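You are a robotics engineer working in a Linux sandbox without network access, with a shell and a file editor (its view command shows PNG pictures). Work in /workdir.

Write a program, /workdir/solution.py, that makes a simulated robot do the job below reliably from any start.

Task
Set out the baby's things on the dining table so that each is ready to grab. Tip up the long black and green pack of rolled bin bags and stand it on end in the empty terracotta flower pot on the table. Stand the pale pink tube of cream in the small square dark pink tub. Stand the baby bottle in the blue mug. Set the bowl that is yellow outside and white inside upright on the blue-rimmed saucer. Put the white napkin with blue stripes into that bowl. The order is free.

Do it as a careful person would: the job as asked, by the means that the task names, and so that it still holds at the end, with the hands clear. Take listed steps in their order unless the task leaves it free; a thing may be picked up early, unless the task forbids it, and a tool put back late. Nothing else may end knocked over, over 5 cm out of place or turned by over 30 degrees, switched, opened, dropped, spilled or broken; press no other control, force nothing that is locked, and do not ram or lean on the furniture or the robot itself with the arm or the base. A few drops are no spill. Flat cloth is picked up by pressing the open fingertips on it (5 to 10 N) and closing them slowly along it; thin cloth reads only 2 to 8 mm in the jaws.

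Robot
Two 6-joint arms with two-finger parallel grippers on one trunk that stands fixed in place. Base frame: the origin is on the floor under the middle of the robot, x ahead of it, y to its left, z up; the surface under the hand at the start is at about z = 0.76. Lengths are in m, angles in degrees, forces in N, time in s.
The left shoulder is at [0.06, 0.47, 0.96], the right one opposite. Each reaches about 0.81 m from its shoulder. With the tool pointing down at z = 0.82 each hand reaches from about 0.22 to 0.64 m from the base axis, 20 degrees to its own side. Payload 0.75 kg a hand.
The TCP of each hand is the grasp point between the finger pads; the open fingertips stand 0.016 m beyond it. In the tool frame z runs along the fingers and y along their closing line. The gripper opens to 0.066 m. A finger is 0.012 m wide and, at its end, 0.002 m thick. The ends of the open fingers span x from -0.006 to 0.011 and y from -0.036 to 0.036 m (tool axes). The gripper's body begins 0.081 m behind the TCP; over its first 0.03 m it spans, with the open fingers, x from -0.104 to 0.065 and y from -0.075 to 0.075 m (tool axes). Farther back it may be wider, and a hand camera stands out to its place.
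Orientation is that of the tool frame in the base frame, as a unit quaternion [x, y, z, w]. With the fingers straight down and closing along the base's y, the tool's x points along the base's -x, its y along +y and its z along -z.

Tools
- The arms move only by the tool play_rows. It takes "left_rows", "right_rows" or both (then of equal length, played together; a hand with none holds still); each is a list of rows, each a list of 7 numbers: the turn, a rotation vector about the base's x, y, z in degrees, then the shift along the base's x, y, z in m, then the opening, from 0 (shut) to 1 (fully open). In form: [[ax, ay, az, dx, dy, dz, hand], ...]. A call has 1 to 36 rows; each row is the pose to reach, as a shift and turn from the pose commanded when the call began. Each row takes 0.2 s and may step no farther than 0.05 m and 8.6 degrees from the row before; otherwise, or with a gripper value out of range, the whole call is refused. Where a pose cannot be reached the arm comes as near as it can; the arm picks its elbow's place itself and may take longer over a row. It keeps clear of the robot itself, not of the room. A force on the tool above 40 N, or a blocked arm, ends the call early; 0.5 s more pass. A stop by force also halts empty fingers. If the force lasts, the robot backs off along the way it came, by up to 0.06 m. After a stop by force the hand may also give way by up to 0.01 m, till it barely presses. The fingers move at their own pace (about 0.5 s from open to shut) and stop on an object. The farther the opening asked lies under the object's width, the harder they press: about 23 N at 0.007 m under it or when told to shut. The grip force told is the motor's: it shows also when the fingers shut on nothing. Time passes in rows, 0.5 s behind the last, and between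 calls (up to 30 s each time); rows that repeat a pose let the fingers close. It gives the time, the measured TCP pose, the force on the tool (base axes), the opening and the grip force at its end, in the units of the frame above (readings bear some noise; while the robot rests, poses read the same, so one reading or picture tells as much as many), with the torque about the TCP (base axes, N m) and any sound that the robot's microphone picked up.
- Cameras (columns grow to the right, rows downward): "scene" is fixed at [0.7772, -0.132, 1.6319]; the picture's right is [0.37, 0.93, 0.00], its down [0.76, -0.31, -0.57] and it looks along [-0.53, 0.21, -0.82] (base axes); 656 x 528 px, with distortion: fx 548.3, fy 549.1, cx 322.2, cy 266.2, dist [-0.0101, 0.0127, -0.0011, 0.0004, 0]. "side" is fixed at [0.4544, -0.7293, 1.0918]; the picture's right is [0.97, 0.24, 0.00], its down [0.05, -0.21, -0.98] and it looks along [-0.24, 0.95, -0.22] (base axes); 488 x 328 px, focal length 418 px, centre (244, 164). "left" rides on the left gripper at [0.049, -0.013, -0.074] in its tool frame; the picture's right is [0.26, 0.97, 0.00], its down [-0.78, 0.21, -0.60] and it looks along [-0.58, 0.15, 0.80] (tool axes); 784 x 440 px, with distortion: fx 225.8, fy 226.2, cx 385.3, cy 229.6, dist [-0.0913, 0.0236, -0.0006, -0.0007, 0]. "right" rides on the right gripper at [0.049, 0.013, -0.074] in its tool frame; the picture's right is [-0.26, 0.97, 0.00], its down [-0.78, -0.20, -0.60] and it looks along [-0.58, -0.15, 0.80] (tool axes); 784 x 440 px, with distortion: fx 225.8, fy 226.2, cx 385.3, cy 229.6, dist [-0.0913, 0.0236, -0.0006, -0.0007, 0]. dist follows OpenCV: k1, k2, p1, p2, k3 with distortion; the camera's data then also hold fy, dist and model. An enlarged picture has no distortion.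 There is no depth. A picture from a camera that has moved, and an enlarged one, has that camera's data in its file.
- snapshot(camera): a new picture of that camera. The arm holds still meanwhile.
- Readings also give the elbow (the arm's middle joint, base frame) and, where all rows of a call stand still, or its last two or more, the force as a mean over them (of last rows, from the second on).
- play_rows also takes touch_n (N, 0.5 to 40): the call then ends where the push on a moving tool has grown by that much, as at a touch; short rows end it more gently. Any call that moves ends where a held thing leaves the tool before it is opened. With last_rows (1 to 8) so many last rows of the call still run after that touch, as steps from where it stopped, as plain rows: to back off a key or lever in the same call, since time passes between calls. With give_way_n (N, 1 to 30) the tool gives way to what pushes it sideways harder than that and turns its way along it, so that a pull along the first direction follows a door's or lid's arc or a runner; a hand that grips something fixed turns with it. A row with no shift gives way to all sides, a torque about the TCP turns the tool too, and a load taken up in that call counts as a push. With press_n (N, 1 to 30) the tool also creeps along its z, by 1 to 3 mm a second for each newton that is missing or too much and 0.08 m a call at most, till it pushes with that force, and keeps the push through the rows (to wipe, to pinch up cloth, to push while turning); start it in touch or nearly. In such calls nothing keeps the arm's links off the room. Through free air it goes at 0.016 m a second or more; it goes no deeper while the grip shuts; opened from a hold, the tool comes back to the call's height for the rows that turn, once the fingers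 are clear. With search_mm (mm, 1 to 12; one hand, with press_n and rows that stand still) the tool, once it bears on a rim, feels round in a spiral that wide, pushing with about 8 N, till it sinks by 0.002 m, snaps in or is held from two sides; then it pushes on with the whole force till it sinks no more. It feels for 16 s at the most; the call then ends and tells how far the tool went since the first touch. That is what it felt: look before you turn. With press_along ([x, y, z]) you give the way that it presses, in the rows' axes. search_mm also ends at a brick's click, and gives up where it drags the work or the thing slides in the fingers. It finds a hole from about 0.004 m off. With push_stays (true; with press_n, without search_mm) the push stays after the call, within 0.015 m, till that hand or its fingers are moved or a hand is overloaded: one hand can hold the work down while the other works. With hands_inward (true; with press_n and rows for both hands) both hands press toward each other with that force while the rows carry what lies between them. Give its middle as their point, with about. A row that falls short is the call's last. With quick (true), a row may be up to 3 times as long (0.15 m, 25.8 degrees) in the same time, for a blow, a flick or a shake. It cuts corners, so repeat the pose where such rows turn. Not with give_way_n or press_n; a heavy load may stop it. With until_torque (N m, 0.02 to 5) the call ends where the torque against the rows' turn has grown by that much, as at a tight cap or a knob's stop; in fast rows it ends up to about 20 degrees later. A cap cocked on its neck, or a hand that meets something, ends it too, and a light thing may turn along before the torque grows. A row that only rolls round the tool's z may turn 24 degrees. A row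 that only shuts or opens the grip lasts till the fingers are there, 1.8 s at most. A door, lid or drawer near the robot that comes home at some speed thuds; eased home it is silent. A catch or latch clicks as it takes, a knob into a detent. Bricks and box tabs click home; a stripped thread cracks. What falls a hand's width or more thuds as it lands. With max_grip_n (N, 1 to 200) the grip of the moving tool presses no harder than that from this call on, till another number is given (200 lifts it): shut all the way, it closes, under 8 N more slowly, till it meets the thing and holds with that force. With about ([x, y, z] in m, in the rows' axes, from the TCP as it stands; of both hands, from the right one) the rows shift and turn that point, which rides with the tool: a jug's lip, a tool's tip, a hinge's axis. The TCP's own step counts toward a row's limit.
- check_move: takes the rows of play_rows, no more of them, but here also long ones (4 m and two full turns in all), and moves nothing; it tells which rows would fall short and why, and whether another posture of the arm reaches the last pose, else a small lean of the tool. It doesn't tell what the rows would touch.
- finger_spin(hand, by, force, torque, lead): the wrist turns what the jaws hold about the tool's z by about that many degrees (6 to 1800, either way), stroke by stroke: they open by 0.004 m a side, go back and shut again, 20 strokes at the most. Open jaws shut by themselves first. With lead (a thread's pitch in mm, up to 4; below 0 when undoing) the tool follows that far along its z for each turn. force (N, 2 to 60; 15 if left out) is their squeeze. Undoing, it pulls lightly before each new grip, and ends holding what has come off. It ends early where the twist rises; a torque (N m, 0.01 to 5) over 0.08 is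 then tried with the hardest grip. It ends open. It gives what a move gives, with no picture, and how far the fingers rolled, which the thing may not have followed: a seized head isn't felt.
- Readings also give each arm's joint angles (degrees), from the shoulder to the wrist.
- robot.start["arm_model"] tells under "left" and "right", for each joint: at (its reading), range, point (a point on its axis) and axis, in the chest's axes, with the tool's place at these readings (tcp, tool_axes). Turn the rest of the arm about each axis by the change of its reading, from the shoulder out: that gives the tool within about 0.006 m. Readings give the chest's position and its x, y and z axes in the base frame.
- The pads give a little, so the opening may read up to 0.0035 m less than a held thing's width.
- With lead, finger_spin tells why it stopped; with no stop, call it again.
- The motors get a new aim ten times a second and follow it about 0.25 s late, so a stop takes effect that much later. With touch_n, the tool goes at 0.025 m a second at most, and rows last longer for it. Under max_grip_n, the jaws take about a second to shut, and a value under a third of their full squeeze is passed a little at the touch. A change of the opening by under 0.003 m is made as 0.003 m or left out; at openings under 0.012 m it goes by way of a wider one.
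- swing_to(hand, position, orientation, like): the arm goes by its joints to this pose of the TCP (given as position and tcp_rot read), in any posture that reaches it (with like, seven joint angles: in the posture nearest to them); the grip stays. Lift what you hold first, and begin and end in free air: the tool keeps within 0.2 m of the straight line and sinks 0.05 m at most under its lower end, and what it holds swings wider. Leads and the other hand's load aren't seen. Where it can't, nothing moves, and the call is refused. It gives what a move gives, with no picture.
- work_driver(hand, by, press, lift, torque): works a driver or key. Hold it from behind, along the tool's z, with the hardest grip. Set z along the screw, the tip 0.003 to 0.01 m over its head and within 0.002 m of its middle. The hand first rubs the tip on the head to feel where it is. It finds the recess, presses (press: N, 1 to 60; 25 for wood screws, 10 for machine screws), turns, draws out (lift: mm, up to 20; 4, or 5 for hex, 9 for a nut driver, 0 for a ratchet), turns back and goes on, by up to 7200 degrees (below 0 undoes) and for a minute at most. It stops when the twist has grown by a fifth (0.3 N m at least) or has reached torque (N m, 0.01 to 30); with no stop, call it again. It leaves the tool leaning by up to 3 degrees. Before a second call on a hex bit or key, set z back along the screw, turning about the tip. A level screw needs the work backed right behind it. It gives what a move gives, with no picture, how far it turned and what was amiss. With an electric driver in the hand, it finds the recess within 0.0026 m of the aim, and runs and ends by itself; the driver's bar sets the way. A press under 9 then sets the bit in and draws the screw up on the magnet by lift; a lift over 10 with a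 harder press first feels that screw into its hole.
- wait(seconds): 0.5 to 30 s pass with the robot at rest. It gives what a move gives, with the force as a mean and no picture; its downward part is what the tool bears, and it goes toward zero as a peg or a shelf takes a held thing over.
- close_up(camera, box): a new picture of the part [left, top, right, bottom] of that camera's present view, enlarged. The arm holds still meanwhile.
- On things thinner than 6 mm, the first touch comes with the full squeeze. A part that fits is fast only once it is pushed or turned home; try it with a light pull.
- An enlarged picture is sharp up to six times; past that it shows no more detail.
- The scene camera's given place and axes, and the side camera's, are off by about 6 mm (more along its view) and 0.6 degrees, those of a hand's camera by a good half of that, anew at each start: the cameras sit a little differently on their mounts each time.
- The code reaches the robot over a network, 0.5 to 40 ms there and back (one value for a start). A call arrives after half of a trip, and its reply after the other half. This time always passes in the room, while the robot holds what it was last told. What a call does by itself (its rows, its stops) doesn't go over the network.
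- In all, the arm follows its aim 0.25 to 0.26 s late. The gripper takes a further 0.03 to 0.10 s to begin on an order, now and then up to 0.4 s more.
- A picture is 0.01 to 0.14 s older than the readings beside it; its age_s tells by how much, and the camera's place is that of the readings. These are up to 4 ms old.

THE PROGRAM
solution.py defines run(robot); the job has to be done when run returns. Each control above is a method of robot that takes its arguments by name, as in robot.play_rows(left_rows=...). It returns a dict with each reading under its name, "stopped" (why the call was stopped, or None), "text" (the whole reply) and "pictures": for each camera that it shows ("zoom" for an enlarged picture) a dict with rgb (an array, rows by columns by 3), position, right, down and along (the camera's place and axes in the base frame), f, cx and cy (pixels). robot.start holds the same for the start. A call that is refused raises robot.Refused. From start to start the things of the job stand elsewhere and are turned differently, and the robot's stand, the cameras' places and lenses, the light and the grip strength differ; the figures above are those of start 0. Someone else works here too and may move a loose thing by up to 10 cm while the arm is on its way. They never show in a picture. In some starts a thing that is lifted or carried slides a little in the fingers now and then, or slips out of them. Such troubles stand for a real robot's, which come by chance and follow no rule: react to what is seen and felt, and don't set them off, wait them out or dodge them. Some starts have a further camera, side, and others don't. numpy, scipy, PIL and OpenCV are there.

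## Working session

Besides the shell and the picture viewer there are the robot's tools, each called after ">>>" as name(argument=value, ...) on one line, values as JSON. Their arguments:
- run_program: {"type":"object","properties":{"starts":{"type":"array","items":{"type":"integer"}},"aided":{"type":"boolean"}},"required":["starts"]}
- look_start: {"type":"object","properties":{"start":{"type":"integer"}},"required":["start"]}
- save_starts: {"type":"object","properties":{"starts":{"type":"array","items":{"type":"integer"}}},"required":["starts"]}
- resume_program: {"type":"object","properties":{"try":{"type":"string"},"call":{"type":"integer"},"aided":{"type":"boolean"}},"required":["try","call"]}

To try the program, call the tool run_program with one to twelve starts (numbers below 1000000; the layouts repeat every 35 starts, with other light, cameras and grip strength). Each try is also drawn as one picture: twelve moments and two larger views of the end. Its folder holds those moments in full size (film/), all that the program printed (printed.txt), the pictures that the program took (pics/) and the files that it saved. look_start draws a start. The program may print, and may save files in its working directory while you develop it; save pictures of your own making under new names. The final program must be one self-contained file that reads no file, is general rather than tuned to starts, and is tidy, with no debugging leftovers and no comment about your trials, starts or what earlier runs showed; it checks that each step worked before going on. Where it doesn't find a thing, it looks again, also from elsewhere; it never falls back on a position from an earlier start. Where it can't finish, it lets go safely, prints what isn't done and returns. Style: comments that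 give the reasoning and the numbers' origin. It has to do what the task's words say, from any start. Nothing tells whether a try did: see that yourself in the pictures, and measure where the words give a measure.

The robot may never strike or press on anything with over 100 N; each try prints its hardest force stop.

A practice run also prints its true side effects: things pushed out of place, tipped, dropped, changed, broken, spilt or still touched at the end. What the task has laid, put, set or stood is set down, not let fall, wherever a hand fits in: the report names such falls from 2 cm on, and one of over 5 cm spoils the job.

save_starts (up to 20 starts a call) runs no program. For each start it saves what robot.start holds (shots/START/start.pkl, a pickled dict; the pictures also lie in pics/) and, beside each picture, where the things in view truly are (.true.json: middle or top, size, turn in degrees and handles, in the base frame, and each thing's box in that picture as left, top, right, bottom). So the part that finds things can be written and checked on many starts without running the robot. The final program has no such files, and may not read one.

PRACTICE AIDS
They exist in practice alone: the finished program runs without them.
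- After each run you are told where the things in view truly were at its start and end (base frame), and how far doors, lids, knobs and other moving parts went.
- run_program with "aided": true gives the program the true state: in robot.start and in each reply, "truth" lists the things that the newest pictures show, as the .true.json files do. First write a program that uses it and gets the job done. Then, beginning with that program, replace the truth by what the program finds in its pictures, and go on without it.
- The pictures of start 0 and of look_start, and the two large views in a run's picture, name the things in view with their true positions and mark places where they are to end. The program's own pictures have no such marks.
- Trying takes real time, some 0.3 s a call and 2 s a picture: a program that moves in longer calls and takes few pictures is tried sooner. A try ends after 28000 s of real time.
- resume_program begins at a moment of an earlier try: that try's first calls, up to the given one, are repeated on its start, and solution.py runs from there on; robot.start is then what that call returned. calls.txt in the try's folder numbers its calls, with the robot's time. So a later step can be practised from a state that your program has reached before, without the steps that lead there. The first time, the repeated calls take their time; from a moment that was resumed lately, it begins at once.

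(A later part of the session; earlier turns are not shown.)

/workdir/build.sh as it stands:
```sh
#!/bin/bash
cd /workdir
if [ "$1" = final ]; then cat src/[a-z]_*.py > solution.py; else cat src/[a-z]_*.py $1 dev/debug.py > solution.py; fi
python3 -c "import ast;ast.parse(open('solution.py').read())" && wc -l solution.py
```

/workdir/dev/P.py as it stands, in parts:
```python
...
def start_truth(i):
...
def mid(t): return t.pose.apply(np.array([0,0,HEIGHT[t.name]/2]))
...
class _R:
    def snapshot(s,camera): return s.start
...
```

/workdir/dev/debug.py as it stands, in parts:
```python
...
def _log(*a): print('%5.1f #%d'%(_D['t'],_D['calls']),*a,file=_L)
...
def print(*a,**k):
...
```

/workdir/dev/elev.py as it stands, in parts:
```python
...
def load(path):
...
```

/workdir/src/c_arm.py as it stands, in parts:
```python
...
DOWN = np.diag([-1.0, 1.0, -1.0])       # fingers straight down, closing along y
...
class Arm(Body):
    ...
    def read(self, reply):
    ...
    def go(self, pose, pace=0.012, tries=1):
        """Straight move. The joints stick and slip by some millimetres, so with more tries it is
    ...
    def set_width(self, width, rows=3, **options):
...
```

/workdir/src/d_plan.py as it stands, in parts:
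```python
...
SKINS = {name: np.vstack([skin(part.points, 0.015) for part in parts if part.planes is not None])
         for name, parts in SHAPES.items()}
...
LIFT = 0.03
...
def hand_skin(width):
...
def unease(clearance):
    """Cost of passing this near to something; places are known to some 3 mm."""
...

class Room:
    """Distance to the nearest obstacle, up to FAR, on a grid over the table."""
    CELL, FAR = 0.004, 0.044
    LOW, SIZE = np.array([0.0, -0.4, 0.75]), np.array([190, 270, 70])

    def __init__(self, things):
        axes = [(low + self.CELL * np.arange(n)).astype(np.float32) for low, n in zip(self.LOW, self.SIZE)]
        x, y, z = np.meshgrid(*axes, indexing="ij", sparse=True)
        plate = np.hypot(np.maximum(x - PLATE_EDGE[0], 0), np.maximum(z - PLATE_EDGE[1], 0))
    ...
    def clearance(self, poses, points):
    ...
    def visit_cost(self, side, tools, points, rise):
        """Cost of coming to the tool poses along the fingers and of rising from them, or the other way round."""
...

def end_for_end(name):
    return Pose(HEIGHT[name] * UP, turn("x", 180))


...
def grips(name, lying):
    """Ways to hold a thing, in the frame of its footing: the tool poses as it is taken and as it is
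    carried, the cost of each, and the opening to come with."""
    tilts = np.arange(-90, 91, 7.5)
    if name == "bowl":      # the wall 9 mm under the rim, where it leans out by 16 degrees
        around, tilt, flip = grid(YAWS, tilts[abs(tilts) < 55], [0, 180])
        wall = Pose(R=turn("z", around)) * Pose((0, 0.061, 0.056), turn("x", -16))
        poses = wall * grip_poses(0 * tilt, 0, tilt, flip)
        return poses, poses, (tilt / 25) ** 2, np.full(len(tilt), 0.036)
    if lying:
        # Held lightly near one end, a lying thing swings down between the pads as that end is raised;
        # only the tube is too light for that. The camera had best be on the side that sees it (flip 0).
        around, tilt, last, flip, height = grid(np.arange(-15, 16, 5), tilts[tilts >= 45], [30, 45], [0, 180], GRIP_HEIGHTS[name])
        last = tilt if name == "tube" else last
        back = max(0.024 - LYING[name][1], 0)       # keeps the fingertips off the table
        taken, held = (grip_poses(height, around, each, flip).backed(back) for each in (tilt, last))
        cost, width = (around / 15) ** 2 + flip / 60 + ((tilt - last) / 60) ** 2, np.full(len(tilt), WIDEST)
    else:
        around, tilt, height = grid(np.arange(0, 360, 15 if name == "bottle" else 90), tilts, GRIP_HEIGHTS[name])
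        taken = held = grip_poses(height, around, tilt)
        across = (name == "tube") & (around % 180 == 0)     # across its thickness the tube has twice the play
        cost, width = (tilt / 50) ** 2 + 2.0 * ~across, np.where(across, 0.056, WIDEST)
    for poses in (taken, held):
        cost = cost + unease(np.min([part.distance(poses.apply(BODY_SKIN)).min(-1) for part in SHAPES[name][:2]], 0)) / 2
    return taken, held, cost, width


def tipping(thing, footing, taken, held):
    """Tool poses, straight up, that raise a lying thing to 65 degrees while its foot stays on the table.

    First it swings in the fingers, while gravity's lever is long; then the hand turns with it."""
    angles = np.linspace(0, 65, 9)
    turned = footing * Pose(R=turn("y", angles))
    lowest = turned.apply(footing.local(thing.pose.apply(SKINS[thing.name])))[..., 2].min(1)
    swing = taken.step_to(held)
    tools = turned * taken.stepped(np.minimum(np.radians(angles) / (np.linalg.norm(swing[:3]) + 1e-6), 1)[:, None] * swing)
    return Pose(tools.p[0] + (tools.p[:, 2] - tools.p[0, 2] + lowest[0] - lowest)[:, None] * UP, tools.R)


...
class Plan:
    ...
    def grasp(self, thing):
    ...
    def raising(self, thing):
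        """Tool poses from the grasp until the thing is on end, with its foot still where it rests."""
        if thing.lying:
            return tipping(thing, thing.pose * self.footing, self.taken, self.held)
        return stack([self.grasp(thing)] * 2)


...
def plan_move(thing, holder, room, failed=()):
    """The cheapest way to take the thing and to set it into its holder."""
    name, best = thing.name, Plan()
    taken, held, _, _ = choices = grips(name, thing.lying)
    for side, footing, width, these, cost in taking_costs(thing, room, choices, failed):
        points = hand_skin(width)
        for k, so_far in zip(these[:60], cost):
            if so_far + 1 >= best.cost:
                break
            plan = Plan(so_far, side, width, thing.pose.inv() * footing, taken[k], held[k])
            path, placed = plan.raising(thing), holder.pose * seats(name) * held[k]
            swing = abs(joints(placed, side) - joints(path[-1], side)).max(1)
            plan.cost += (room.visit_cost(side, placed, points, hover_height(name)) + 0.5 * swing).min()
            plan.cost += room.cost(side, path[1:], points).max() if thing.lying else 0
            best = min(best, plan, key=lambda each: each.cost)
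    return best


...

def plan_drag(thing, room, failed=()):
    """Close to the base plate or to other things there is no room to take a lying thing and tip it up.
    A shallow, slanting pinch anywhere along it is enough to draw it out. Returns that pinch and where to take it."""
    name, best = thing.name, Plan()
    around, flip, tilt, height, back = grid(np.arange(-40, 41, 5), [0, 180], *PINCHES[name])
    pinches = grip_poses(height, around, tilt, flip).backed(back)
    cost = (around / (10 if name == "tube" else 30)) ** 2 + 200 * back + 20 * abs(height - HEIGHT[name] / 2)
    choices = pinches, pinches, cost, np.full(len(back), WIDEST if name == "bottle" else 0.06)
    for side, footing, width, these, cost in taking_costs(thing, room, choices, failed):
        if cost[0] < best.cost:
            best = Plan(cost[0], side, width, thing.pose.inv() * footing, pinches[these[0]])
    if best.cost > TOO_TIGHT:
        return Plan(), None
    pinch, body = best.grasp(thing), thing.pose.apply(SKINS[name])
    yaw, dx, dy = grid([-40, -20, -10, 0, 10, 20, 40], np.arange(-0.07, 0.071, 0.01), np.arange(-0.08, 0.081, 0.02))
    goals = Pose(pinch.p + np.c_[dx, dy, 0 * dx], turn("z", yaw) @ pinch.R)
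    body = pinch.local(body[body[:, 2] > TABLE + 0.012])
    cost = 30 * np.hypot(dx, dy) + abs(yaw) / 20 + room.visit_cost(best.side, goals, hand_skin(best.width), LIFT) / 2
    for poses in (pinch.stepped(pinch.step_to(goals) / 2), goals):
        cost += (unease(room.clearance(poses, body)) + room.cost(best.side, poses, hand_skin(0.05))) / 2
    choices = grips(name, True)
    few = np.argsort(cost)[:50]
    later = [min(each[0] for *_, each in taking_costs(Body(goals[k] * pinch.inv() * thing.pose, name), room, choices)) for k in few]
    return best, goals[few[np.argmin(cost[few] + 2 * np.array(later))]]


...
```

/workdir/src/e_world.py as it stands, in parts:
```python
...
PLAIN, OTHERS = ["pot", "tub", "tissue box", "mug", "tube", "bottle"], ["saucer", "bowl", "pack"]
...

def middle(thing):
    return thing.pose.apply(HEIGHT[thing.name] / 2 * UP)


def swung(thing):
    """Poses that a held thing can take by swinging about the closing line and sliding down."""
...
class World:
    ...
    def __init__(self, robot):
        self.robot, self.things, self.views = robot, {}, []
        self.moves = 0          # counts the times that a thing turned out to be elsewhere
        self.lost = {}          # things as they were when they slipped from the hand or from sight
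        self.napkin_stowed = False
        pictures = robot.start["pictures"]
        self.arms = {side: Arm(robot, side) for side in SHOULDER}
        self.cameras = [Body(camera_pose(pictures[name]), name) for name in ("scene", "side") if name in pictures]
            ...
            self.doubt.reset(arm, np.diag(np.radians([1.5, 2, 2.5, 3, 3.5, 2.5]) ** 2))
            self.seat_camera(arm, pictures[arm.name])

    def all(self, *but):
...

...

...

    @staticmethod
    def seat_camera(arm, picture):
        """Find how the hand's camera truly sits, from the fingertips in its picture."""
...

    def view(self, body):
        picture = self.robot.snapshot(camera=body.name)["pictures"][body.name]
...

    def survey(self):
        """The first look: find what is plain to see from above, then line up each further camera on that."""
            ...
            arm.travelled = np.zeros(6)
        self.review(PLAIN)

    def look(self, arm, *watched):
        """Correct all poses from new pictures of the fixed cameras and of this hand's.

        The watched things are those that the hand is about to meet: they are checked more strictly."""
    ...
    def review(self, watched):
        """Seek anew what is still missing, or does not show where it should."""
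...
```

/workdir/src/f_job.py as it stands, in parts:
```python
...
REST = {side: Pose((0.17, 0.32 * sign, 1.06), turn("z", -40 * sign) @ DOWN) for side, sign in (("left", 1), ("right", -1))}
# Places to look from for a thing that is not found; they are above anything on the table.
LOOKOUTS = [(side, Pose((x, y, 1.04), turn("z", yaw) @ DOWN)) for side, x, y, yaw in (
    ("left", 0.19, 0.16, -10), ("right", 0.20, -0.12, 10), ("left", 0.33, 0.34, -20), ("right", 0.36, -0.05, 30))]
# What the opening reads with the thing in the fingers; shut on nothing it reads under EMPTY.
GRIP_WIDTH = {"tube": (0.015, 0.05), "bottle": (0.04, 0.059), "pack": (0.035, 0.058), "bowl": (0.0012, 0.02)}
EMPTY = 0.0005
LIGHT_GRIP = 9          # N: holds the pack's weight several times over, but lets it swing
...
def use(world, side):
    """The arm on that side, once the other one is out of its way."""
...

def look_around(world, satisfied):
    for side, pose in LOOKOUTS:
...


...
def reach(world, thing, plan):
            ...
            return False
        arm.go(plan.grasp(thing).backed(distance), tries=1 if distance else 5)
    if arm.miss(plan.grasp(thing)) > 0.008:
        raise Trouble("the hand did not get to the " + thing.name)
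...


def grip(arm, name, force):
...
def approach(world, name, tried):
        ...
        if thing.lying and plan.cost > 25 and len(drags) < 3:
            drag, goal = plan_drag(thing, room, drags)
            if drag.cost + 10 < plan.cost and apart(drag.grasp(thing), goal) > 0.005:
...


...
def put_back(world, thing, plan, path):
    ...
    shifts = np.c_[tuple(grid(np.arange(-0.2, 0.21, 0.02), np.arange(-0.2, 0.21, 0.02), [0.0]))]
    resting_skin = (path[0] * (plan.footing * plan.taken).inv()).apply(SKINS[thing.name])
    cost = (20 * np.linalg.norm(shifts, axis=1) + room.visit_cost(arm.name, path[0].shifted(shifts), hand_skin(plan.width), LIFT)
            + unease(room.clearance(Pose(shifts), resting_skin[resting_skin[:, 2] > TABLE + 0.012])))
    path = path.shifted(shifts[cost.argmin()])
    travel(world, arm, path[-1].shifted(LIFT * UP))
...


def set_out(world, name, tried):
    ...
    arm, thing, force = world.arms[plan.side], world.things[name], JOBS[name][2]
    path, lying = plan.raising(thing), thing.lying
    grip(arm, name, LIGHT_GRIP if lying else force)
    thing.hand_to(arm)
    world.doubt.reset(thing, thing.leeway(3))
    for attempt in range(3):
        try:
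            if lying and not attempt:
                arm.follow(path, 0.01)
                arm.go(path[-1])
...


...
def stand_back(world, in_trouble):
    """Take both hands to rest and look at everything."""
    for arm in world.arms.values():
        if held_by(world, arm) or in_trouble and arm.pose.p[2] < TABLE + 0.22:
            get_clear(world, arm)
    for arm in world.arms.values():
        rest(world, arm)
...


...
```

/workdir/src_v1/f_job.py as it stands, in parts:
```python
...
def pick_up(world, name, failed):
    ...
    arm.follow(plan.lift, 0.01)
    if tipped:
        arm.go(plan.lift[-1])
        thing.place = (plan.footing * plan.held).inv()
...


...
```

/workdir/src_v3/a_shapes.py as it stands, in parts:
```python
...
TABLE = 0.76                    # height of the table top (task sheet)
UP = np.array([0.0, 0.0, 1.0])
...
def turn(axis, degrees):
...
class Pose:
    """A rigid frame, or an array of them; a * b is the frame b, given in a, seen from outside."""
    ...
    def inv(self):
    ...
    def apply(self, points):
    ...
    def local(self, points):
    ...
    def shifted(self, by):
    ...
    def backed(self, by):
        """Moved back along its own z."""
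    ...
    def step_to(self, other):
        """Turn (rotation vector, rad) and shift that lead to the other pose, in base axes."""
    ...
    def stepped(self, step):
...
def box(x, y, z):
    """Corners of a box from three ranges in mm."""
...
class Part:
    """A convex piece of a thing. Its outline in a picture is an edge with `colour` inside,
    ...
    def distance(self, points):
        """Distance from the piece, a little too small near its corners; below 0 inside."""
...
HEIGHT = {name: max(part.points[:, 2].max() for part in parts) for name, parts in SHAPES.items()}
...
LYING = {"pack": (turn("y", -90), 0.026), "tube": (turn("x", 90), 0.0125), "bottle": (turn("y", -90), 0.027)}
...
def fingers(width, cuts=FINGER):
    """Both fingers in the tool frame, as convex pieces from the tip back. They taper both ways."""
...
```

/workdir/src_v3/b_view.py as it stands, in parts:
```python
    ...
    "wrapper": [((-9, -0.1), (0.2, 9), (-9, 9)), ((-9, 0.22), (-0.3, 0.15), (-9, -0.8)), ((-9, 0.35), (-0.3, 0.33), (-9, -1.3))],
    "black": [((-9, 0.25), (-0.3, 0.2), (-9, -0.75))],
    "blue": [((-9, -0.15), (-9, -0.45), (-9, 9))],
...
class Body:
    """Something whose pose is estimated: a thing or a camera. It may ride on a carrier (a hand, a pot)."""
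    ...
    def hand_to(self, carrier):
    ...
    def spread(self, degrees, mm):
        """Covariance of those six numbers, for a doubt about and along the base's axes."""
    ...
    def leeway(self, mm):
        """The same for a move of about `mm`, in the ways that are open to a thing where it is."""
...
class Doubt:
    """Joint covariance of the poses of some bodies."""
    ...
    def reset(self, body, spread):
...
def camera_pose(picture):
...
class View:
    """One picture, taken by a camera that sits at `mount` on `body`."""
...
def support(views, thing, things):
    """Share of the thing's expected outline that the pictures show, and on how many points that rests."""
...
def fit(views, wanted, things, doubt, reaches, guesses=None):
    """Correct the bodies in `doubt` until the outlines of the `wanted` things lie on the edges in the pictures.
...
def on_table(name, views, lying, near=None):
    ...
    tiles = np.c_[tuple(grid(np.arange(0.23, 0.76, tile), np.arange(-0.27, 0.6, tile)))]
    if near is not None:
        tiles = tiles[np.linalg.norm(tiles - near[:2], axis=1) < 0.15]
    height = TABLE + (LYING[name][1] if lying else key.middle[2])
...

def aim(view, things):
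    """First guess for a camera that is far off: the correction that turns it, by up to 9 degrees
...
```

```bash
cd /workdir && cat dev/P.py; cat dev/p2.py; ls shots | tr '\n' ' '; cat dev/sheet.py
```

```text
import glob
for _f in sorted(glob.glob('/workdir/src/[a-z]_*.py')): exec(compile(open(_f).read(),_f,'exec'))
import pickle,json,time
np.set_printoptions(precision=2,suppress=True,linewidth=200)
NAMES={'roll of bin bags':'pack','flower pot':'pot','hand cream tube':'tube','sponge caddy':'tub','baby bottle':'bottle','tea mug':'mug','breakfast bowl':'bowl','saucer':'saucer','tissue box':'tissue box'}
def truth_things(T):
    out={}
    for t in T:
        if t['name'] in NAMES and 'centre' in t:
            n=NAMES[t['name']]; x,y=t['centre'][:2]
            if n=='mug': x-=.0143*np.cos(np.radians(t['yaw'])); y-=.0143*np.sin(np.radians(t['yaw']))
            out[n]=Body(resting(n,n=='pack',x,y,t['yaw']+90*(n=='tissue box')),n)
    return out
def start_truth(i):
    T={}
    for c in('left','right','side','scene'): T.update(truth_things(json.load(open(f'shots/{i}/pics/000_{c}.true.json'))['things']))
    return T
def mid(t): return t.pose.apply(np.array([0,0,HEIGHT[t.name]/2]))
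def draw(view,things,k=1,match=True):
    im=cv2.resize(np.clip(view.rgb[...,::-1]*(0.5+0.5*view.free[...,None]),0,255).astype(np.uint8),None,fx=k,fy=k,interpolation=cv2.INTER_CUBIC)
    for t in traces([view],things,things):
        off,fits=t.match(3)
        for u,o,f,sc in zip(t.uv,off,fits,t.scale):
            cv2.circle(im,tuple((((u+.5)*k-.5)*16).astype(int).tolist()),16,(0,255,0) if f>.3 and abs(o)<1.3+.8*sc else (0,0,255),-1,cv2.LINE_AA,4)
    return im
class _R:
    def snapshot(s,camera): return s.start
def saved_world(i):
    things,cams,arms=pickle.load(open('view/worlds.pkl','rb'))[i]
    r=_R(); r.start=pickle.load(open(f'shots/{i}/start.pkl','rb')); w=World.__new__(World); w.robot=r
    w.things={n:Body(Pose(*v),n) for n,v in things.items()}; w.cameras=[Body(Pose(*v),n) for n,v in zip(('scene','side'),cams)]
    w.arms={s:Arm(r,s) for s in arms}
    for s,a in w.arms.items(): a.correct(arms[s][0]); a.mount=Pose(*arms[s][1:])
    return w,[w.view(b) for b in w.cameras+list(w.arms.values())]
import sys; sys.path.insert(0,'dev')
from P import *
def e(p,side): return np.degrees(joints(p,side)[...,2]).min()
for i in map(int,sys.argv[1:]):
    T=start_truth(i); out=[]; t0=time.time()
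    if 'tissue box' not in T: T['tissue box']=Body(resting('tissue box',False,T['saucer'].pose.p[0]+.105,T['saucer'].pose.p[1]+.195,0),'tissue box')
    for name in JOBS:
        th,ho=T[name],T[JOBS[name][0]]; room=Room([t for n,t in T.items() if n!=name]); nd=0
        plan=plan_move(th,ho,room)
        while name=='pack' and plan.cost>25 and nd<3:
            d,g=plan_drag(th,room)
            if not(d.cost+8<plan.cost and apart(d.grasp(th),g)>.005): break
            th.place=g*d.grasp(th).inv()*th.pose; nd+=1; plan=plan_move(th,ho,room)
        if plan.side is None: out.append(name+' NONE'); continue
        s=plan.side; path=plan.raising(th); hv=hover_height(name); pts=hand_skin(plan.width)
        goals=ho.pose*seats(name)*plan.held; c=room.visit_cost(s,goals,pts,hv)+.5*abs(joints(goals,s)-joints(path[-1],s)).max(1); k=c.argmin()
        load=np.vstack([hand_skin(.04),(plan.held.inv()*plan.footing.inv()).apply(SKINS[name])])
        rc,route=plan_route(s,path[-1].shifted(LIFT*UP*(not th.lying)),goals[k].shifted(hv*UP),room,load)
        out.append('%s %s%s c%3.0f e%3.0f/%3.0f/%3.0f t%2.0f'%(name[:4],s[0],'d'*nd,plan.cost,e(path,s),e(route,s),min(e(goals[k],s),e(goals[k].shifted(hv*UP),s)),np.degrees(np.arccos(-path[0].R[2,2].clip(-1,1)))))
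        th.place=ho.pose*seats(name)[k]*plan.footing.inv(); out[-1]+=" L%+d"%np.sign((seats(name)[k].R.T@UP)[0].round(3))
    print('%2d'%i,' | '.join(out),flush=True)
0 1 10 11 12 13 14 15 16 17 18 19 2 20 21 22 23 24 25 26 27 28 29 3 30 31 32 33 34 35 36 37 38 39 4 5 6 60 64 7 8 9 import sys, cv2, numpy as np
def sheet(paths, cols, out, scale=1.0, labels=None):
    ims=[]
    for i,p in enumerate(paths):
        im=cv2.imread(p) if isinstance(p,str) else p.copy()
        if scale!=1: im=cv2.resize(im,None,fx=scale,fy=scale,interpolation=cv2.INTER_AREA if scale<1 else cv2.INTER_CUBIC)
        if labels: cv2.putText(im,str(labels[i]),(4,18),0,0.6,(0,255,255),2)
        ims.append(im)
    h=max(i.shape[0] for i in ims); w=max(i.shape[1] for i in ims)
    rows=(len(ims)+cols-1)//cols
    S=np.zeros((rows*h,cols*w,3),np.uint8)
    for k,im in enumerate(ims):
        S[(k//cols)*h:(k//cols)*h+im.shape[0],(k%cols)*w:(k%cols)*w+im.shape[1]]=im
    cv2.imwrite(out,S)
```

View /workdir/start0/pics/000_scene.png

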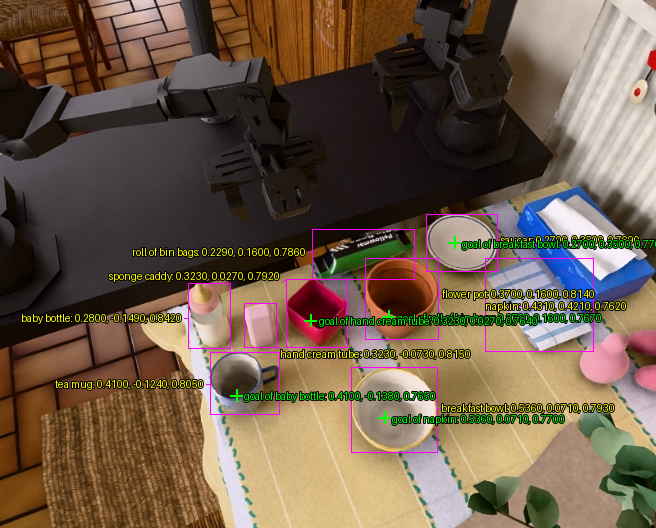

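```bash
cd /workdir && cp -r src src_v4 && python3 - <<'E'
import sys; sys.path.insert(0,'dev')
from P import *
R={}
for i in range(35):
    for n,t in start_truth(i).items(): R.setdefault(n,[]).append(mid(t)[:2])
for n,v in R.items(): v=np.array(v); print(n,v.min(0).round(3).tolist(),v.max(0).round(3).tolist())
import pickle
for i in range(0,35,4):
    s=pickle.load(open(f'shots/{i}/start.pkl','rb')); print(s['left_position'],s['right_position'],s['left_gripper_width'])
E
python3 dev/p2.py $(seq 0 34) > /tmp/p2_before.txt; sed -i 's/d.cost+8/d.cost+10/' dev/p2.py; cat /tmp/p2_before.txt | cut -c1-170
```

```text
pack [0.218, 0.076] [0.349, 0.173]
tube [0.23, -0.142] [0.355, 0.108]
bottle [0.231, -0.207] [0.332, -0.082]
bowl [0.464, -0.066] [0.605, 0.169]
saucer [0.253, 0.285] [0.323, 0.39]
tub [0.307, -0.056] [0.477, 0.075]
mug [0.37, -0.207] [0.517, -0.078]
pot [0.34, 0.092] [0.54, 0.262]
tissue box [0.375, 0.495] [0.425, 0.545]
[0.2915, 0.2023, 1.1417] [0.2886, -0.0261, 1.0568] 0.0659
[0.3041, 0.2868, 1.1399] [0.3548, -0.0097, 1.0056] 0.0659
[0.3601, 0.2128, 1.0126] [0.353, -0.0273, 1.0307] 0.066
[0.2964, 0.1946, 1.1208] [0.2878, -0.0347, 1.0493] 0.0659
[0.2598, 0.1291, 1.1028] [0.2676, -0.1112, 1.0822] 0.066
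[0.324, 0.265, 1.0974] [0.2881, -0.035, 1.0582] 0.0661
[0.3534, 0.2244, 1.0787] [0.3456, -0.0763, 1.0107] 0.066
[0.304, 0.1827, 1.1097] [0.3443, -0.0831, 1.0349] 0.0661
[0.3941, 0.2718, 1.0448] [0.3533, -0.0218, 1.0094] 0.066
 0 tube l c  7 e 71/ 60/ 89 t30 L+0 | bott r c  3 e113/ 72/ 76 t 8 L+0 | pack ld c  8 e116/ 68/ 73 t23 L+1 | bowl l c  3 e 62/ 59/121 t18 L+0
 1 tube l c  6 e 92/ 68/ 72 t 8 L+0 | bott r c  3 e104/ 62/ 67 t 0 L+0 | pack lddd c 27 e 92/ 96/108 t18 L+1 | bowl l c  3 e 61/ 59/122 t16 L+0
 2 tube l c  6 e 73/ 60/ 83 t15 L+0 | bott r c  4 e126/ 54/ 54 t15 L+0 | pack ld c  9 e123/ 72/ 77 t30 L-1 | bowl l c  2 e 75/ 70/118 t16 L+0
 3 tube r c  9 e 74/ 61/ 66 t15 L+0 | bott r c  3 e101/ 68/ 73 t 0 L+0 | pack l c 10 e104/ 67/ 72 t37 L-1 | bowl l c  5 e 58/ 57/ 96 t27 L+0
 4 tube l c  8 e 72/ 59/ 66 t 8 L+0 | bott r c  3 e106/ 66/ 71 t 0 L+0 | pack ld c  8 e122/ 76/ 81 t30 L-1 | bowl l c  2 e 80/ 74/120 t16 L+0
 5 tube r c  6 e 93/ 60/ 65 t 8 L+0 | bott r c  3 e105/ 71/ 76 t 0 L+0 | pack ld c 10 e114/ 73/ 78 t30 L-1 | bowl l c  3 e 62/ 59/112 t18 L+0
 6 tube r c  5 e 92/ 64/ 68 t30 L+0 | bott r c  3 e114/ 67/ 72 t 0 L+0 | pack l c  6 e 76/ 84/ 88 t15 L+1 | bowl l c  3 e 61/ 59/121 t18 L+0
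 7 tube r c  6 e 77/ 67/ 74 t30 L+0 | bott r c  3 e126/ 69/ 74 t 7 L+0 | pack ld c  5 e 99/ 62/ 67 t 0 L+1 | bowl l c  5 e 73/ 59/119 t18 L+0
 8 tube l c  5 e 95/ 81/ 84 t30 L+0 | bott r c  3 e119/ 73/ 77 t 8 L+0 | pack l c 12 e107/ 66/ 71 t10 L+1 | bowl l c  4 e 59/ 57/118 t18 L+0
 9 tube l c  5 e105/ 70/ 73 t30 L+0 | bott r c  3 e 91/ 59/ 67 t 0 L+0 | pack l c  4 e101/ 76/ 81 t 0 L+1 | bowl l c 11 e 51/ 50/105 t40 L+0
10 tube l c  5 e 94/ 71/ 74 t30 L+0 | bott r c  3 e115/ 66/ 70 t 0 L+0 | pack ld c  6 e113/ 68/ 72 t 7 L+1 | bowl l c  3 e 72/ 68/119 t18 L+0
11 tube l c  7 e 78/ 67/ 74 t23 L+0 | bott r c  3 e115/ 66/ 71 t 8 L+0 | pack l c 15 e 85/ 88/ 93 t16 L+1 | bowl l c  3 e 65/ 59/113 t18 L+0
12 tube r c  5 e 81/ 59/ 62 t30 L+0 | bott r c  3 e112/ 71/ 75 t 8 L+0 | pack l c  9 e105/ 65/ 70 t37 L+1 | bowl l c  6 e 52/ 50/110 t16 L+0
13 tube l c  7 e 58/ 56/ 59 t30 L+0 | bott r c  3 e112/ 66/ 70 t 8 L+0 | pack l c  5 e 66/ 76/ 83 t15 L+1 | bowl l c  5 e 59/ 58/100 t27 L+0
14 tube l c  5 e 92/ 82/ 85 t30 L+0 | bott r c  3 e104/ 66/ 71 t 0 L+0 | pack l c 19 e 98/ 73/ 74 t21 L-1 | bowl l c  4 e 72/ 60/121 t16 L+0
15 tube l c  5 e 90/ 72/ 76 t30 L+0 | bott r c  3 e104/ 61/ 66 t 8 L+0 | pack l c 16 e104/ 65/ 70 t10 L+1 | bowl l c  7 e 64/ 59/118 t18 L+0
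16 tube r c 13 e 70/ 59/ 73 t30 L+0 | bott r c  3 e 90/ 62/ 67 t 0 L+0 | pack l c  4 e 80/ 62/ 77 t 8 L-1 | bowl l c 16 e 46/ 45/ 95 t40 L+0
17 tube r c  8 e 99/ 65/ 69 t 0 L+0 | bott r c  4 e132/ 64/ 68 t15 L+0 | pack ld c 11 e 97/ 63/ 69 t23 L+1 | bowl l c  6 e 55/ 54/109 t27 L+0
18 tube r c  6 e 77/ 66/ 74 t30 L+0 | bott r c  4 e117/ 59/ 60 t15 L+0 | pack rd c 17 e 46/ 46/ 55 t16 L-1 | bowl l c  2 e 79/ 74/115 t16 L+0
19 tube l c  7 e 86/ 76/ 91 t30 L+0 | bott r c  3 e116/ 62/ 67 t 8 L+0 | pack ldd c 14 e 85/ 63/ 76 t 0 L+1 | bowl l c  3 e 73/ 66/127 t16 L+0
20 tube l c  5 e 83/ 74/ 90 t30 L+0 | bott r c  4 e117/ 62/ 66 t15 L+0 | pack l c  9 e 98/ 65/ 70 t10 L+1 | bowl l c  4 e 63/ 59/129 t16 L+0
21 tube l c  7 e 84/ 72/ 76 t 8 L+0 | bott r c  3 e 99/ 66/ 71 t 8 L+0 | pack ld c 16 e103/ 96/104 t 5 L+1 | bowl l c  3 e 72/ 62/119 t16 L+0
22 tube r c  8 e 72/ 59/ 66 t15 L+0 | bott r c  3 e110/ 66/ 71 t 7 L+0 | pack l c  4 e 94/ 66/ 71 t 0 L+1 | bowl l c 10 e 53/ 51/101 t34 L+0
23 tube r c  7 e 91/ 71/ 75 t30 L+0 | bott r c  3 e108/ 79/ 83 t 0 L+0 | pack l c  5 e 64/ 73/ 84 t15 L+1 | bowl l c  3 e 69/ 59/129 t16 L+0
24 tube l c  7 e 84/ 60/ 64 t30 L+0 | bott r c  3 e116/ 68/ 72 t15 L+0 | pack l c 13 e 60/ 70/ 78 t30 L+1 | bowl l c  4 e 55/ 53/121 t18 L+0
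25 tube r c  6 e118/ 71/ 74 t30 L+0 | bott r c  4 e119/ 52/ 52 t15 L+0 | pack l c  4 e 94/ 66/ 71 t 0 L+1 | bowl l c  7 e 55/ 53/107 t18 L+0
26 tube r c  9 e 75/ 65/ 75 t30 L+0 | bott r c  3 e119/ 73/ 77 t 8 L+0 | pack l c  8 e 72/ 82/ 92 t15 L+1 | bowl l c  7 e 53/ 51/100 t27 L+0
27 tube l c  6 e 88/ 73/ 76 t30 L+0 | bott r c  3 e110/ 70/ 75 t 0 L+0 | pack ld c  6 e101/ 61/ 66 t 7 L+1 | bowl l c  4 e 56/ 54/111 t18 L+0
28 tube l c  5 e 82/ 59/ 60 t23 L+0 | bott r c  3 e109/ 79/ 83 t 0 L+0 | pack l c 12 e 59/ 69/ 74 t30 L+1 | bowl l c  4 e 61/ 59/102 t22 L+0
29 tube l c  6 e 63/ 59/ 70 t30 L+0 | bott r c  9 e121/ 39/ 39 t15 L+0 | pack ld c 17 e 86/ 96/106 t23 L+1 | bowl l c  3 e 69/ 62/118 t16 L+0
30 tube r c  6 e 96/ 66/ 71 t15 L+0 | bott r c  4 e113/ 55/ 55 t15 L+0 | pack l c 10 e 85/ 67/ 72 t10 L+1 | bowl l c  3 e 66/ 59/121 t18 L+0
31 tube l c  6 e 78/ 68/ 79 t30 L+0 | bott r c  3 e112/ 68/ 72 t 0 L+0 | pack ld c 10 e 96/ 91/103 t10 L+1 | bowl l c  4 e 61/ 59/119 t18 L+0
32 tube l c  7 e 69/ 59/ 94 t23 L+0 | bott l c  9 e 75/ 51/ 51 t53 L+0 | pack ld c  7 e110/ 91/ 96 t 0 L+1 | bowl l c  5 e 87/ 77/118 t18 L+0
33 tube l c  5 e 77/ 67/ 76 t30 L+0 | bott r c  3 e105/ 61/ 65 t 8 L+0 | pack l c  7 e 84/ 87/ 91 t23 L+1 | bowl l c  3 e 68/ 59/115 t16 L+0
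34 tube r c  5 e 79/ 59/ 62 t 0 L+0 | bott r c  4 e123/ 53/ 53 t15 L+0 | pack l c 11 e 68/ 70/ 77 t23 L+1 | bowl l c  3 e 62/ 59/118 t16 L+0
```

```bash
cd /workdir && diff -rq src src_v4; ls; ls /tmp/p2_before.txt
```

```text
build.sh
dev
pics
runs
shots
solution.py
src
src_v0
src_v1
src_v2
src_v3
src_v4
start0
view
/tmp/p2_before.txt
```

```bash
cd /workdir && python3 - <<'E'
def sub(f,a,b,n=1):
    s=open(f).read(); assert s.count(a)==n,(f,a,s.count(a)); open(f,'w').write(s.replace(a,b))
A,B,C,D,E,F=['src/'+x for x in('a_shapes.py','b_view.py','c_arm.py','d_plan.py','e_world.py','f_job.py')]
# 1 camera seating
sub(B,'''    "black": [((-9, 0.25), (-0.3, 0.2), (-9, -0.75))],''','''    "black": [((-9, 0.7), (-0.5, 0.6), (-9, -0.75))],''')
sub(E,'''            self.seat_camera(arm, pictures[arm.name])
''','')
s=open(E).read(); i=s.index('    @staticmethod\n    def seat_camera'); j=s.index('    def view(self, body):'); open(E,'w').write(s[:i]+s[j:])
sub(B,'''def aim(view, things):''','''def true_mount(pictures, mount):
    """How a hand's camera truly sits, from the open fingers in its pictures, and how well they fit that.

    The black fingers only show against a bright ground, so each pixel is taken from the picture where it is brightest."""
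    brightest = dict(pictures[0], rgb=np.max([picture["rgb"] for picture in pictures], 0))
    hand = camera_pose(brightest) * mount.inv()
    view, tips = View(brightest, Body(hand), mount), Body(hand, "fingers")
    fit([view], [tips], [tips], Doubt({tips: tips.spread(0.35, 3.5)}), (8, 5, 3, 2, 1))
    return tips.pose.inv() * view.pose, support([view], tips, [tips])[0]


def aim(view, things):''')
sub(F,'''# Places to look from for a thing that is not found; they are above anything on the table.
LOOKOUTS = [(side, Pose((x, y, 1.04), turn("z", yaw) @ DOWN)) for side, x, y, yaw in (
    ("left", 0.19, 0.16, -10), ("right", 0.20, -0.12, 10), ("left", 0.33, 0.34, -20), ("right", 0.36, -0.05, 30))]
''','''# Places to look from for a thing that is not found; they are above anything on the table.
LOOKOUTS = [(side, Pose((x, y, 1.04), turn("z", yaw) @ DOWN)) for side, x, y, yaw in (
    ("left", 0.19, 0.16, -10), ("right", 0.20, -0.12, 10), ("left", 0.33, 0.34, -20), ("right", 0.36, -0.05, 30))]
# From here a hand's camera has the middle of the table behind the fingers.
BACKDROP = {"left": Pose((0.22, 0.22, 1.04), turn("z", 10) @ DOWN), "right": Pose((0.22, -0.07, 1.04), turn("z", 20) @ DOWN)}
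''')
sub(F,'''def look_around(world, satisfied):''','''def seat_camera(world, side):
    """Measure where the hand's camera sits; it can be 10 mm from where it is said to."""
    arm, pictures = use(world, side), [world.robot.start["pictures"][side]]
    for pose in [BACKDROP[side]] + [pose for each, pose in LOOKOUTS if each == side]:
        attempt(travel, world, arm, pose)
        pictures.append(world.robot.snapshot(camera=side)["pictures"][side])
        mount, share = true_mount(pictures, arm.mount)
        if share > 0.85:
            break
    arm.mount = mount


def look_around(world, satisfied):''')
sub(F,'''    for arm in world.arms.values():
        attempt(rest, world, arm)
    world.survey()
''','''    for side in world.arms:
        attempt(seat_camera, world, side)
    for arm in world.arms.values():
        attempt(rest, world, arm)
    world.survey()
''')
# 2, 4 tube
sub(D,'''        back = max(0.024 - LYING[name][1], 0)       # keeps the fingertips off the table
''','''        back = max(0.025 - LYING[name][1], 0) / np.sin(np.radians(tilt))        # keeps the fingertips off the table
''')
sub(D,'''        # Held lightly near one end, a lying thing swings down between the pads as that end is raised;
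        # only the tube is too light for that. The camera had best be on the side that sees it (flip 0).
''','''        # The camera had best be on the side that sees the thing (flip 0).
''')
sub(D,'''def tipping(thing, footing, taken, held):''','''def swings(thing):
    """Held lightly near one end, a lying thing swings down between the pads as that end is raised.
    Only the tube is too light for that: it is lifted as it lies and turned in the air."""
    return thing.lying and thing.name != "tube"


def tipping(thing, footing, taken, held):''')
sub(D,'''        if thing.lying:
            return tipping(''','''        if swings(thing):
            return tipping(''')
sub(D,'''points).max() if thing.lying else 0''','''points).max() if swings(thing) else 0''')
sub(F,'''    path, lying = plan.raising(thing), thing.lying
    grip(arm, name, LIGHT_GRIP if lying else force)
    thing.hand_to(arm)
    world.doubt.reset(thing, thing.leeway(3))
    for attempt in range(3):
        try:
            if lying and not attempt:
''','''    path, tipped = plan.raising(thing), swings(thing)
    grip(arm, name, LIGHT_GRIP if tipped else force)
    thing.hand_to(arm)
    world.doubt.reset(thing, thing.leeway(3))
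    for repeat in range(3):
        try:
            if tipped and not repeat:
''')
sub(F,'''            if lying:
                arm.set_width(0, rows=1, max_grip_n=force)''','''            if tipped:
                arm.set_width(0, rows=1, max_grip_n=force)''')
# 3 reach
sub(F,'''        arm.go(plan.grasp(thing).backed(distance), tries=1 if distance else 5)
    if arm.miss''','''        if distance:
            arm.go(plan.grasp(thing).backed(distance))
    # Fingertips that come to the table stop the move, but may well be near enough by then.
    attempt(arm.go, plan.grasp(thing), 0.012, 5)
    if arm.miss''')
# 5 table
sub(D,'''class Room:''','''def overhang(table, points):
    """Cost of leaving a thing with its middle near or beyond the rim of what is known to be table."""
    return 300 * np.maximum(table.distance(points) + 0.01, 0)


class Room:''')
sub(D,'def plan_drag(thing, room, failed=()):','def plan_drag(thing, room, table, failed=()):')
sub(D,'''    for poses in (pinch.stepped(pinch.step_to(goals) / 2), goals):
''','''    cost += overhang(table, goals.apply(pinch.local(middle(thing))[None])[:, 0])
    for poses in (pinch.stepped(pinch.step_to(goals) / 2), goals):
''')
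sub(E,'''def middle(thing):
    return thing.pose.apply(HEIGHT[thing.name] / 2 * UP)


''','')
sub(D,'''def end_for_end(name):''','''def middle(thing):
    return thing.pose.apply(HEIGHT[thing.name] / 2 * UP)


def end_for_end(name):''')
sub(F,'plan_drag(thing, room, drags)','plan_drag(thing, room, world.table, drags)')
sub(F,'''    resting_skin = (path[0] * (plan.footing * plan.taken).inv()).apply(SKINS[thing.name])
    cost = (20 * np.linalg.norm(shifts, axis=1) + room.visit_cost(arm.name, path[0].shifted(shifts), hand_skin(plan.width), LIFT)
            + unease(room.clearance(Pose(shifts), resting_skin[resting_skin[:, 2] > TABLE + 0.012])))
''','''    body = (path[0] * (plan.footing * plan.taken).inv()).apply(SKINS[thing.name])
    cost = 20 * np.linalg.norm(shifts, axis=1) + room.visit_cost(arm.name, path[0].shifted(shifts), hand_skin(plan.width), LIFT)
    cost += unease(room.clearance(Pose(shifts), body[body[:, 2] > TABLE + 0.012])) + overhang(world.table, body.mean(0) + shifts)
''')
sub(E,'''        self.review(PLAIN)
''','''        self.review(PLAIN)
        # The table surely reaches from its middle as far as the things on it.
        spots = np.vstack([box((350, 450), (0, 200), (0,))] + [thing.pose.apply(SKINS[thing.name]) for thing in self.all()])
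        self.table = Part(np.vstack([spots * [1, 1, 0], spots * [1, 1, 0] + 2 * UP]))
''')
sub(E,'''        self.napkin_stowed = False
''','''        self.table, self.napkin_stowed = None, False
''')
# 6 toys
sub(B,'''    if near is not None:
''','''    tiles = tiles[(tiles < [0.52, 0.35]).any(1)]        # the far left corner holds soft toys, as pink as the tube
    if near is not None:
''')
E
sed -i 's/d,g=plan_drag(th,room)/d,g=plan_drag(th,room,TB)/; s/^    for name in JOBS:/    sp=np.vstack([t.pose.apply(SKINS[n]) for n,t in T.items()])*[1,1,0]; TB=Part(np.vstack([sp,sp+2*UP]))\n    for name in JOBS:/' dev/p2.py
python3 dev/p2.py $(seq 0 34) > /tmp/p2_after.txt; diff <(cut -d'|' -f3 /tmp/p2_before.txt | cat -n) <(cut -d'|' -f3 /tmp/p2_after.txt | cat -n); cat dev/mc.py; cat dev/x_drop.py
```

```text
import sys; sys.path.insert(0,'dev')
from P import *
name,mode,n0,n1=sys.argv[1],sys.argv[2],int(sys.argv[3]),int(sys.argv[4])
RING=KEEP_OFF['mug']; HANDLE=[Part(box((36,72),(-14,14),(18,77)))]
def fallen(seed):
    rng=np.random.default_rng(seed); i=seed%35; T=start_truth(i)
    if 'tissue box' not in T: T['tissue box']=Body(resting('tissue box',False,T['saucer'].pose.p[0]+.105,T['saucer'].pose.p[1]+.195,0),'tissue box')
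    a,b=T[name].pose.p,T[JOBS[name][0]].pose.p
    for n in JOBS:
        if n!=name: T[n].place=T[JOBS[n][0]].pose*seats(n)[0]
    KEEP_OFF['mug']=HANDLE; room=Room([t for n,t in T.items() if n!=name])
    for _ in range(300):
        f=a+(b-a)*rng.uniform(0,.6)+rng.normal(0,.01,3); yaw=rng.uniform(0,360)
        p=resting(name,True,0,0,yaw); ax=p.R[:,2]
        c=f+ax*HEIGHT[name]*rng.uniform(.3,.6)+np.cross(ax,UP)*rng.normal(0,.03 if name=='bottle' else .005)
        p=resting(name,True,c[0],c[1],yaw); s=p.apply(SKINS[name])
        if room.clearance(Pose(),s[s[:,2]>TABLE+.008])>0.001 and c[1]>-.25: break
    T[name].place=p; return T
for seed in range(n0,n1):
    T=fallen(seed); KEEP_OFF['mug']=RING if mode=='ring' else HANDLE
    th,ho=T[name],T[JOBS[name][0]]; room=Room([t for n,t in T.items() if n!=name]); t0=time.time()
    plan=plan_move(th,ho,room); out='%.0f'%plan.cost; m0=mid(th); ax=th.pose.R[:,2]; ds=[]
    while plan.cost>25 and len(ds)<3:
        d,g=plan_drag(th,room,ds)
        if not(d.cost+10<plan.cost and apart(d.grasp(th),g)>.005): out+=' (no drag %.0f)'%d.cost; break
        st=d.grasp(th).step_to(g); th.place=g*d.grasp(th).inv()*th.pose; ds.append(d); plan=plan_move(th,ho,room)
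        out+=' -drag %.0f h%.0f by %.0f/%.0f-> %.0f'%(d.cost,1000*d.taken.p[2],1000*np.linalg.norm(st[3:]),np.degrees(st[2]),plan.cost)
    print(seed,m0[:2],ax[:2],out,'%.0fs'%(time.time()-t0),'OK' if plan.cost<100 else 'FAIL',flush=True)


# practice of the recovery: each thing is let fall once, somewhere early on its way
_travel = travel
_dropped = set()
_DROP = ("tube", "bottle")
def travel(world, arm, goal):
    load = held_by(world, arm)
    if not load or load[0].name in _dropped or load[0].name not in _DROP:
        return _travel(world, arm, goal)
    thing = load[0]; _dropped.add(thing.name)
    rng = np.random.default_rng(int(abs(thing.pose.p[1]) * 1e6))
    room = Room(world.all(thing.name)); points = np.vstack([hand_skin(arm.width), thing.place.apply(SKINS[thing.name])])
    path = plan_route(arm.name, arm.pose, goal, room, points)[1]
    arm.follow(path[:int(rng.uniform(8, 20))], 0.02)
    if thing.name in ("tube", "bottle"):
        a = rng.uniform(14, 22)
        cands = [arm.pose * Pose(R=turn("y", s * a)) for s in rng.permutation([-1, 1])]
        arm.go(max(cands, key=lambda p: joint_margin(joints(p, arm.name)) > 0.1))
    arm.set_width(min(arm.width + 0.02, 0.066), rows=1)
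    raise Slip("practice drop from %.0f mm" % (1000 * (thing.pose.apply(SKINS[thing.name])[:, 2].min() - TABLE)))
World.undone = lambda self: [n for n in _DROP if not self.seated(n)]
```

```bash
cd /workdir && grep -n "true_mount\|def swings\|overhang" src/*.py | head -20 && cat >> dev/debug.py <<'E'
_tm=true_mount
def true_mount(pictures,mount):
    m,s=_tm(pictures,mount); _log('MOUNT',len(pictures),(m.p-mount.p)*1000,'%.2f'%s); return m,s
E
./build.sh && sed -i 's/d,g=plan_drag(th,room,ds)/d,g=plan_drag(th,room,TB,ds)/; s/^    T=fallen(seed);/    sp=np.vstack([t.pose.apply(SKINS[n]) for n,t in start_truth(seed%35).items()])*[1,1,0]; TB=Part(np.vstack([sp,sp+2*UP]))\n    T=fallen(seed);/' dev/mc.py && python3 dev/mc.py tube ring 0 12
```

```text
src/b_view.py:370:def true_mount(pictures, mount):
src/d_plan.py:29:def overhang(table, points):
src/d_plan.py:136:def swings(thing):
src/d_plan.py:241:    cost += overhang(table, goals.apply(pinch.local(middle(thing))[None])[:, 0])
src/f_job.py:61:        mount, share = true_mount(pictures, arm.mount)
src/f_job.py:205:    cost += unease(room.clearance(Pose(shifts), body[body[:, 2] > TABLE + 0.012])) + overhang(world.table, body.mean(0) + shifts)
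1714 solution.py
0 [ 0.32 -0.1 ] [ 0.02 -1.  ] 282 -drag 16 h15 by 78/0-> 9 4s OK
1 [0.25 0.07] [-0.24  0.97] 279 -drag 22 h55 by 20/-40-> 153 -drag 18 h55 by 20/10-> 139 (no drag 14) 10s FAIL
2 [0.25 0.01] [-0.59  0.81] 160 -drag 23 h9 by 89/10-> 19 5s OK
3 [ 0.32 -0.11] [ 0.56 -0.83] 31 -drag 11 h9 by 10/-20-> 20 3s OK
4 [0.25 0.02] [0.14 0.99] 34 (no drag 15) 3s OK
5 [ 0.29 -0.07] [ 0.33 -0.94] 139 -drag 16 h95 by 36/10-> 33 (no drag 7) 6s OK
6 [ 0.34 -0.04] [-0.89  0.46] 8 0s OK
7 [ 0.25 -0.06] [-0.69  0.72] 246 -drag 16 h9 by 82/-20-> 33 -drag 3 h55 by 20/-20-> 15 8s OK
8 [ 0.24 -0.04] [-0.73 -0.68] 247 -drag 6 h15 by 40/40-> 17 4s OK
9 [0.33 0.03] [-0.52 -0.85] 12 0s OK
10 [0.25 0.05] [-0.75  0.67] 153 -drag 9 h55 by 41/40-> 29 -drag 10 h55 by 10/0-> 22 8s OK
11 [ 0.32 -0.01] [-0.07  1.  ] 21 0s OK
```

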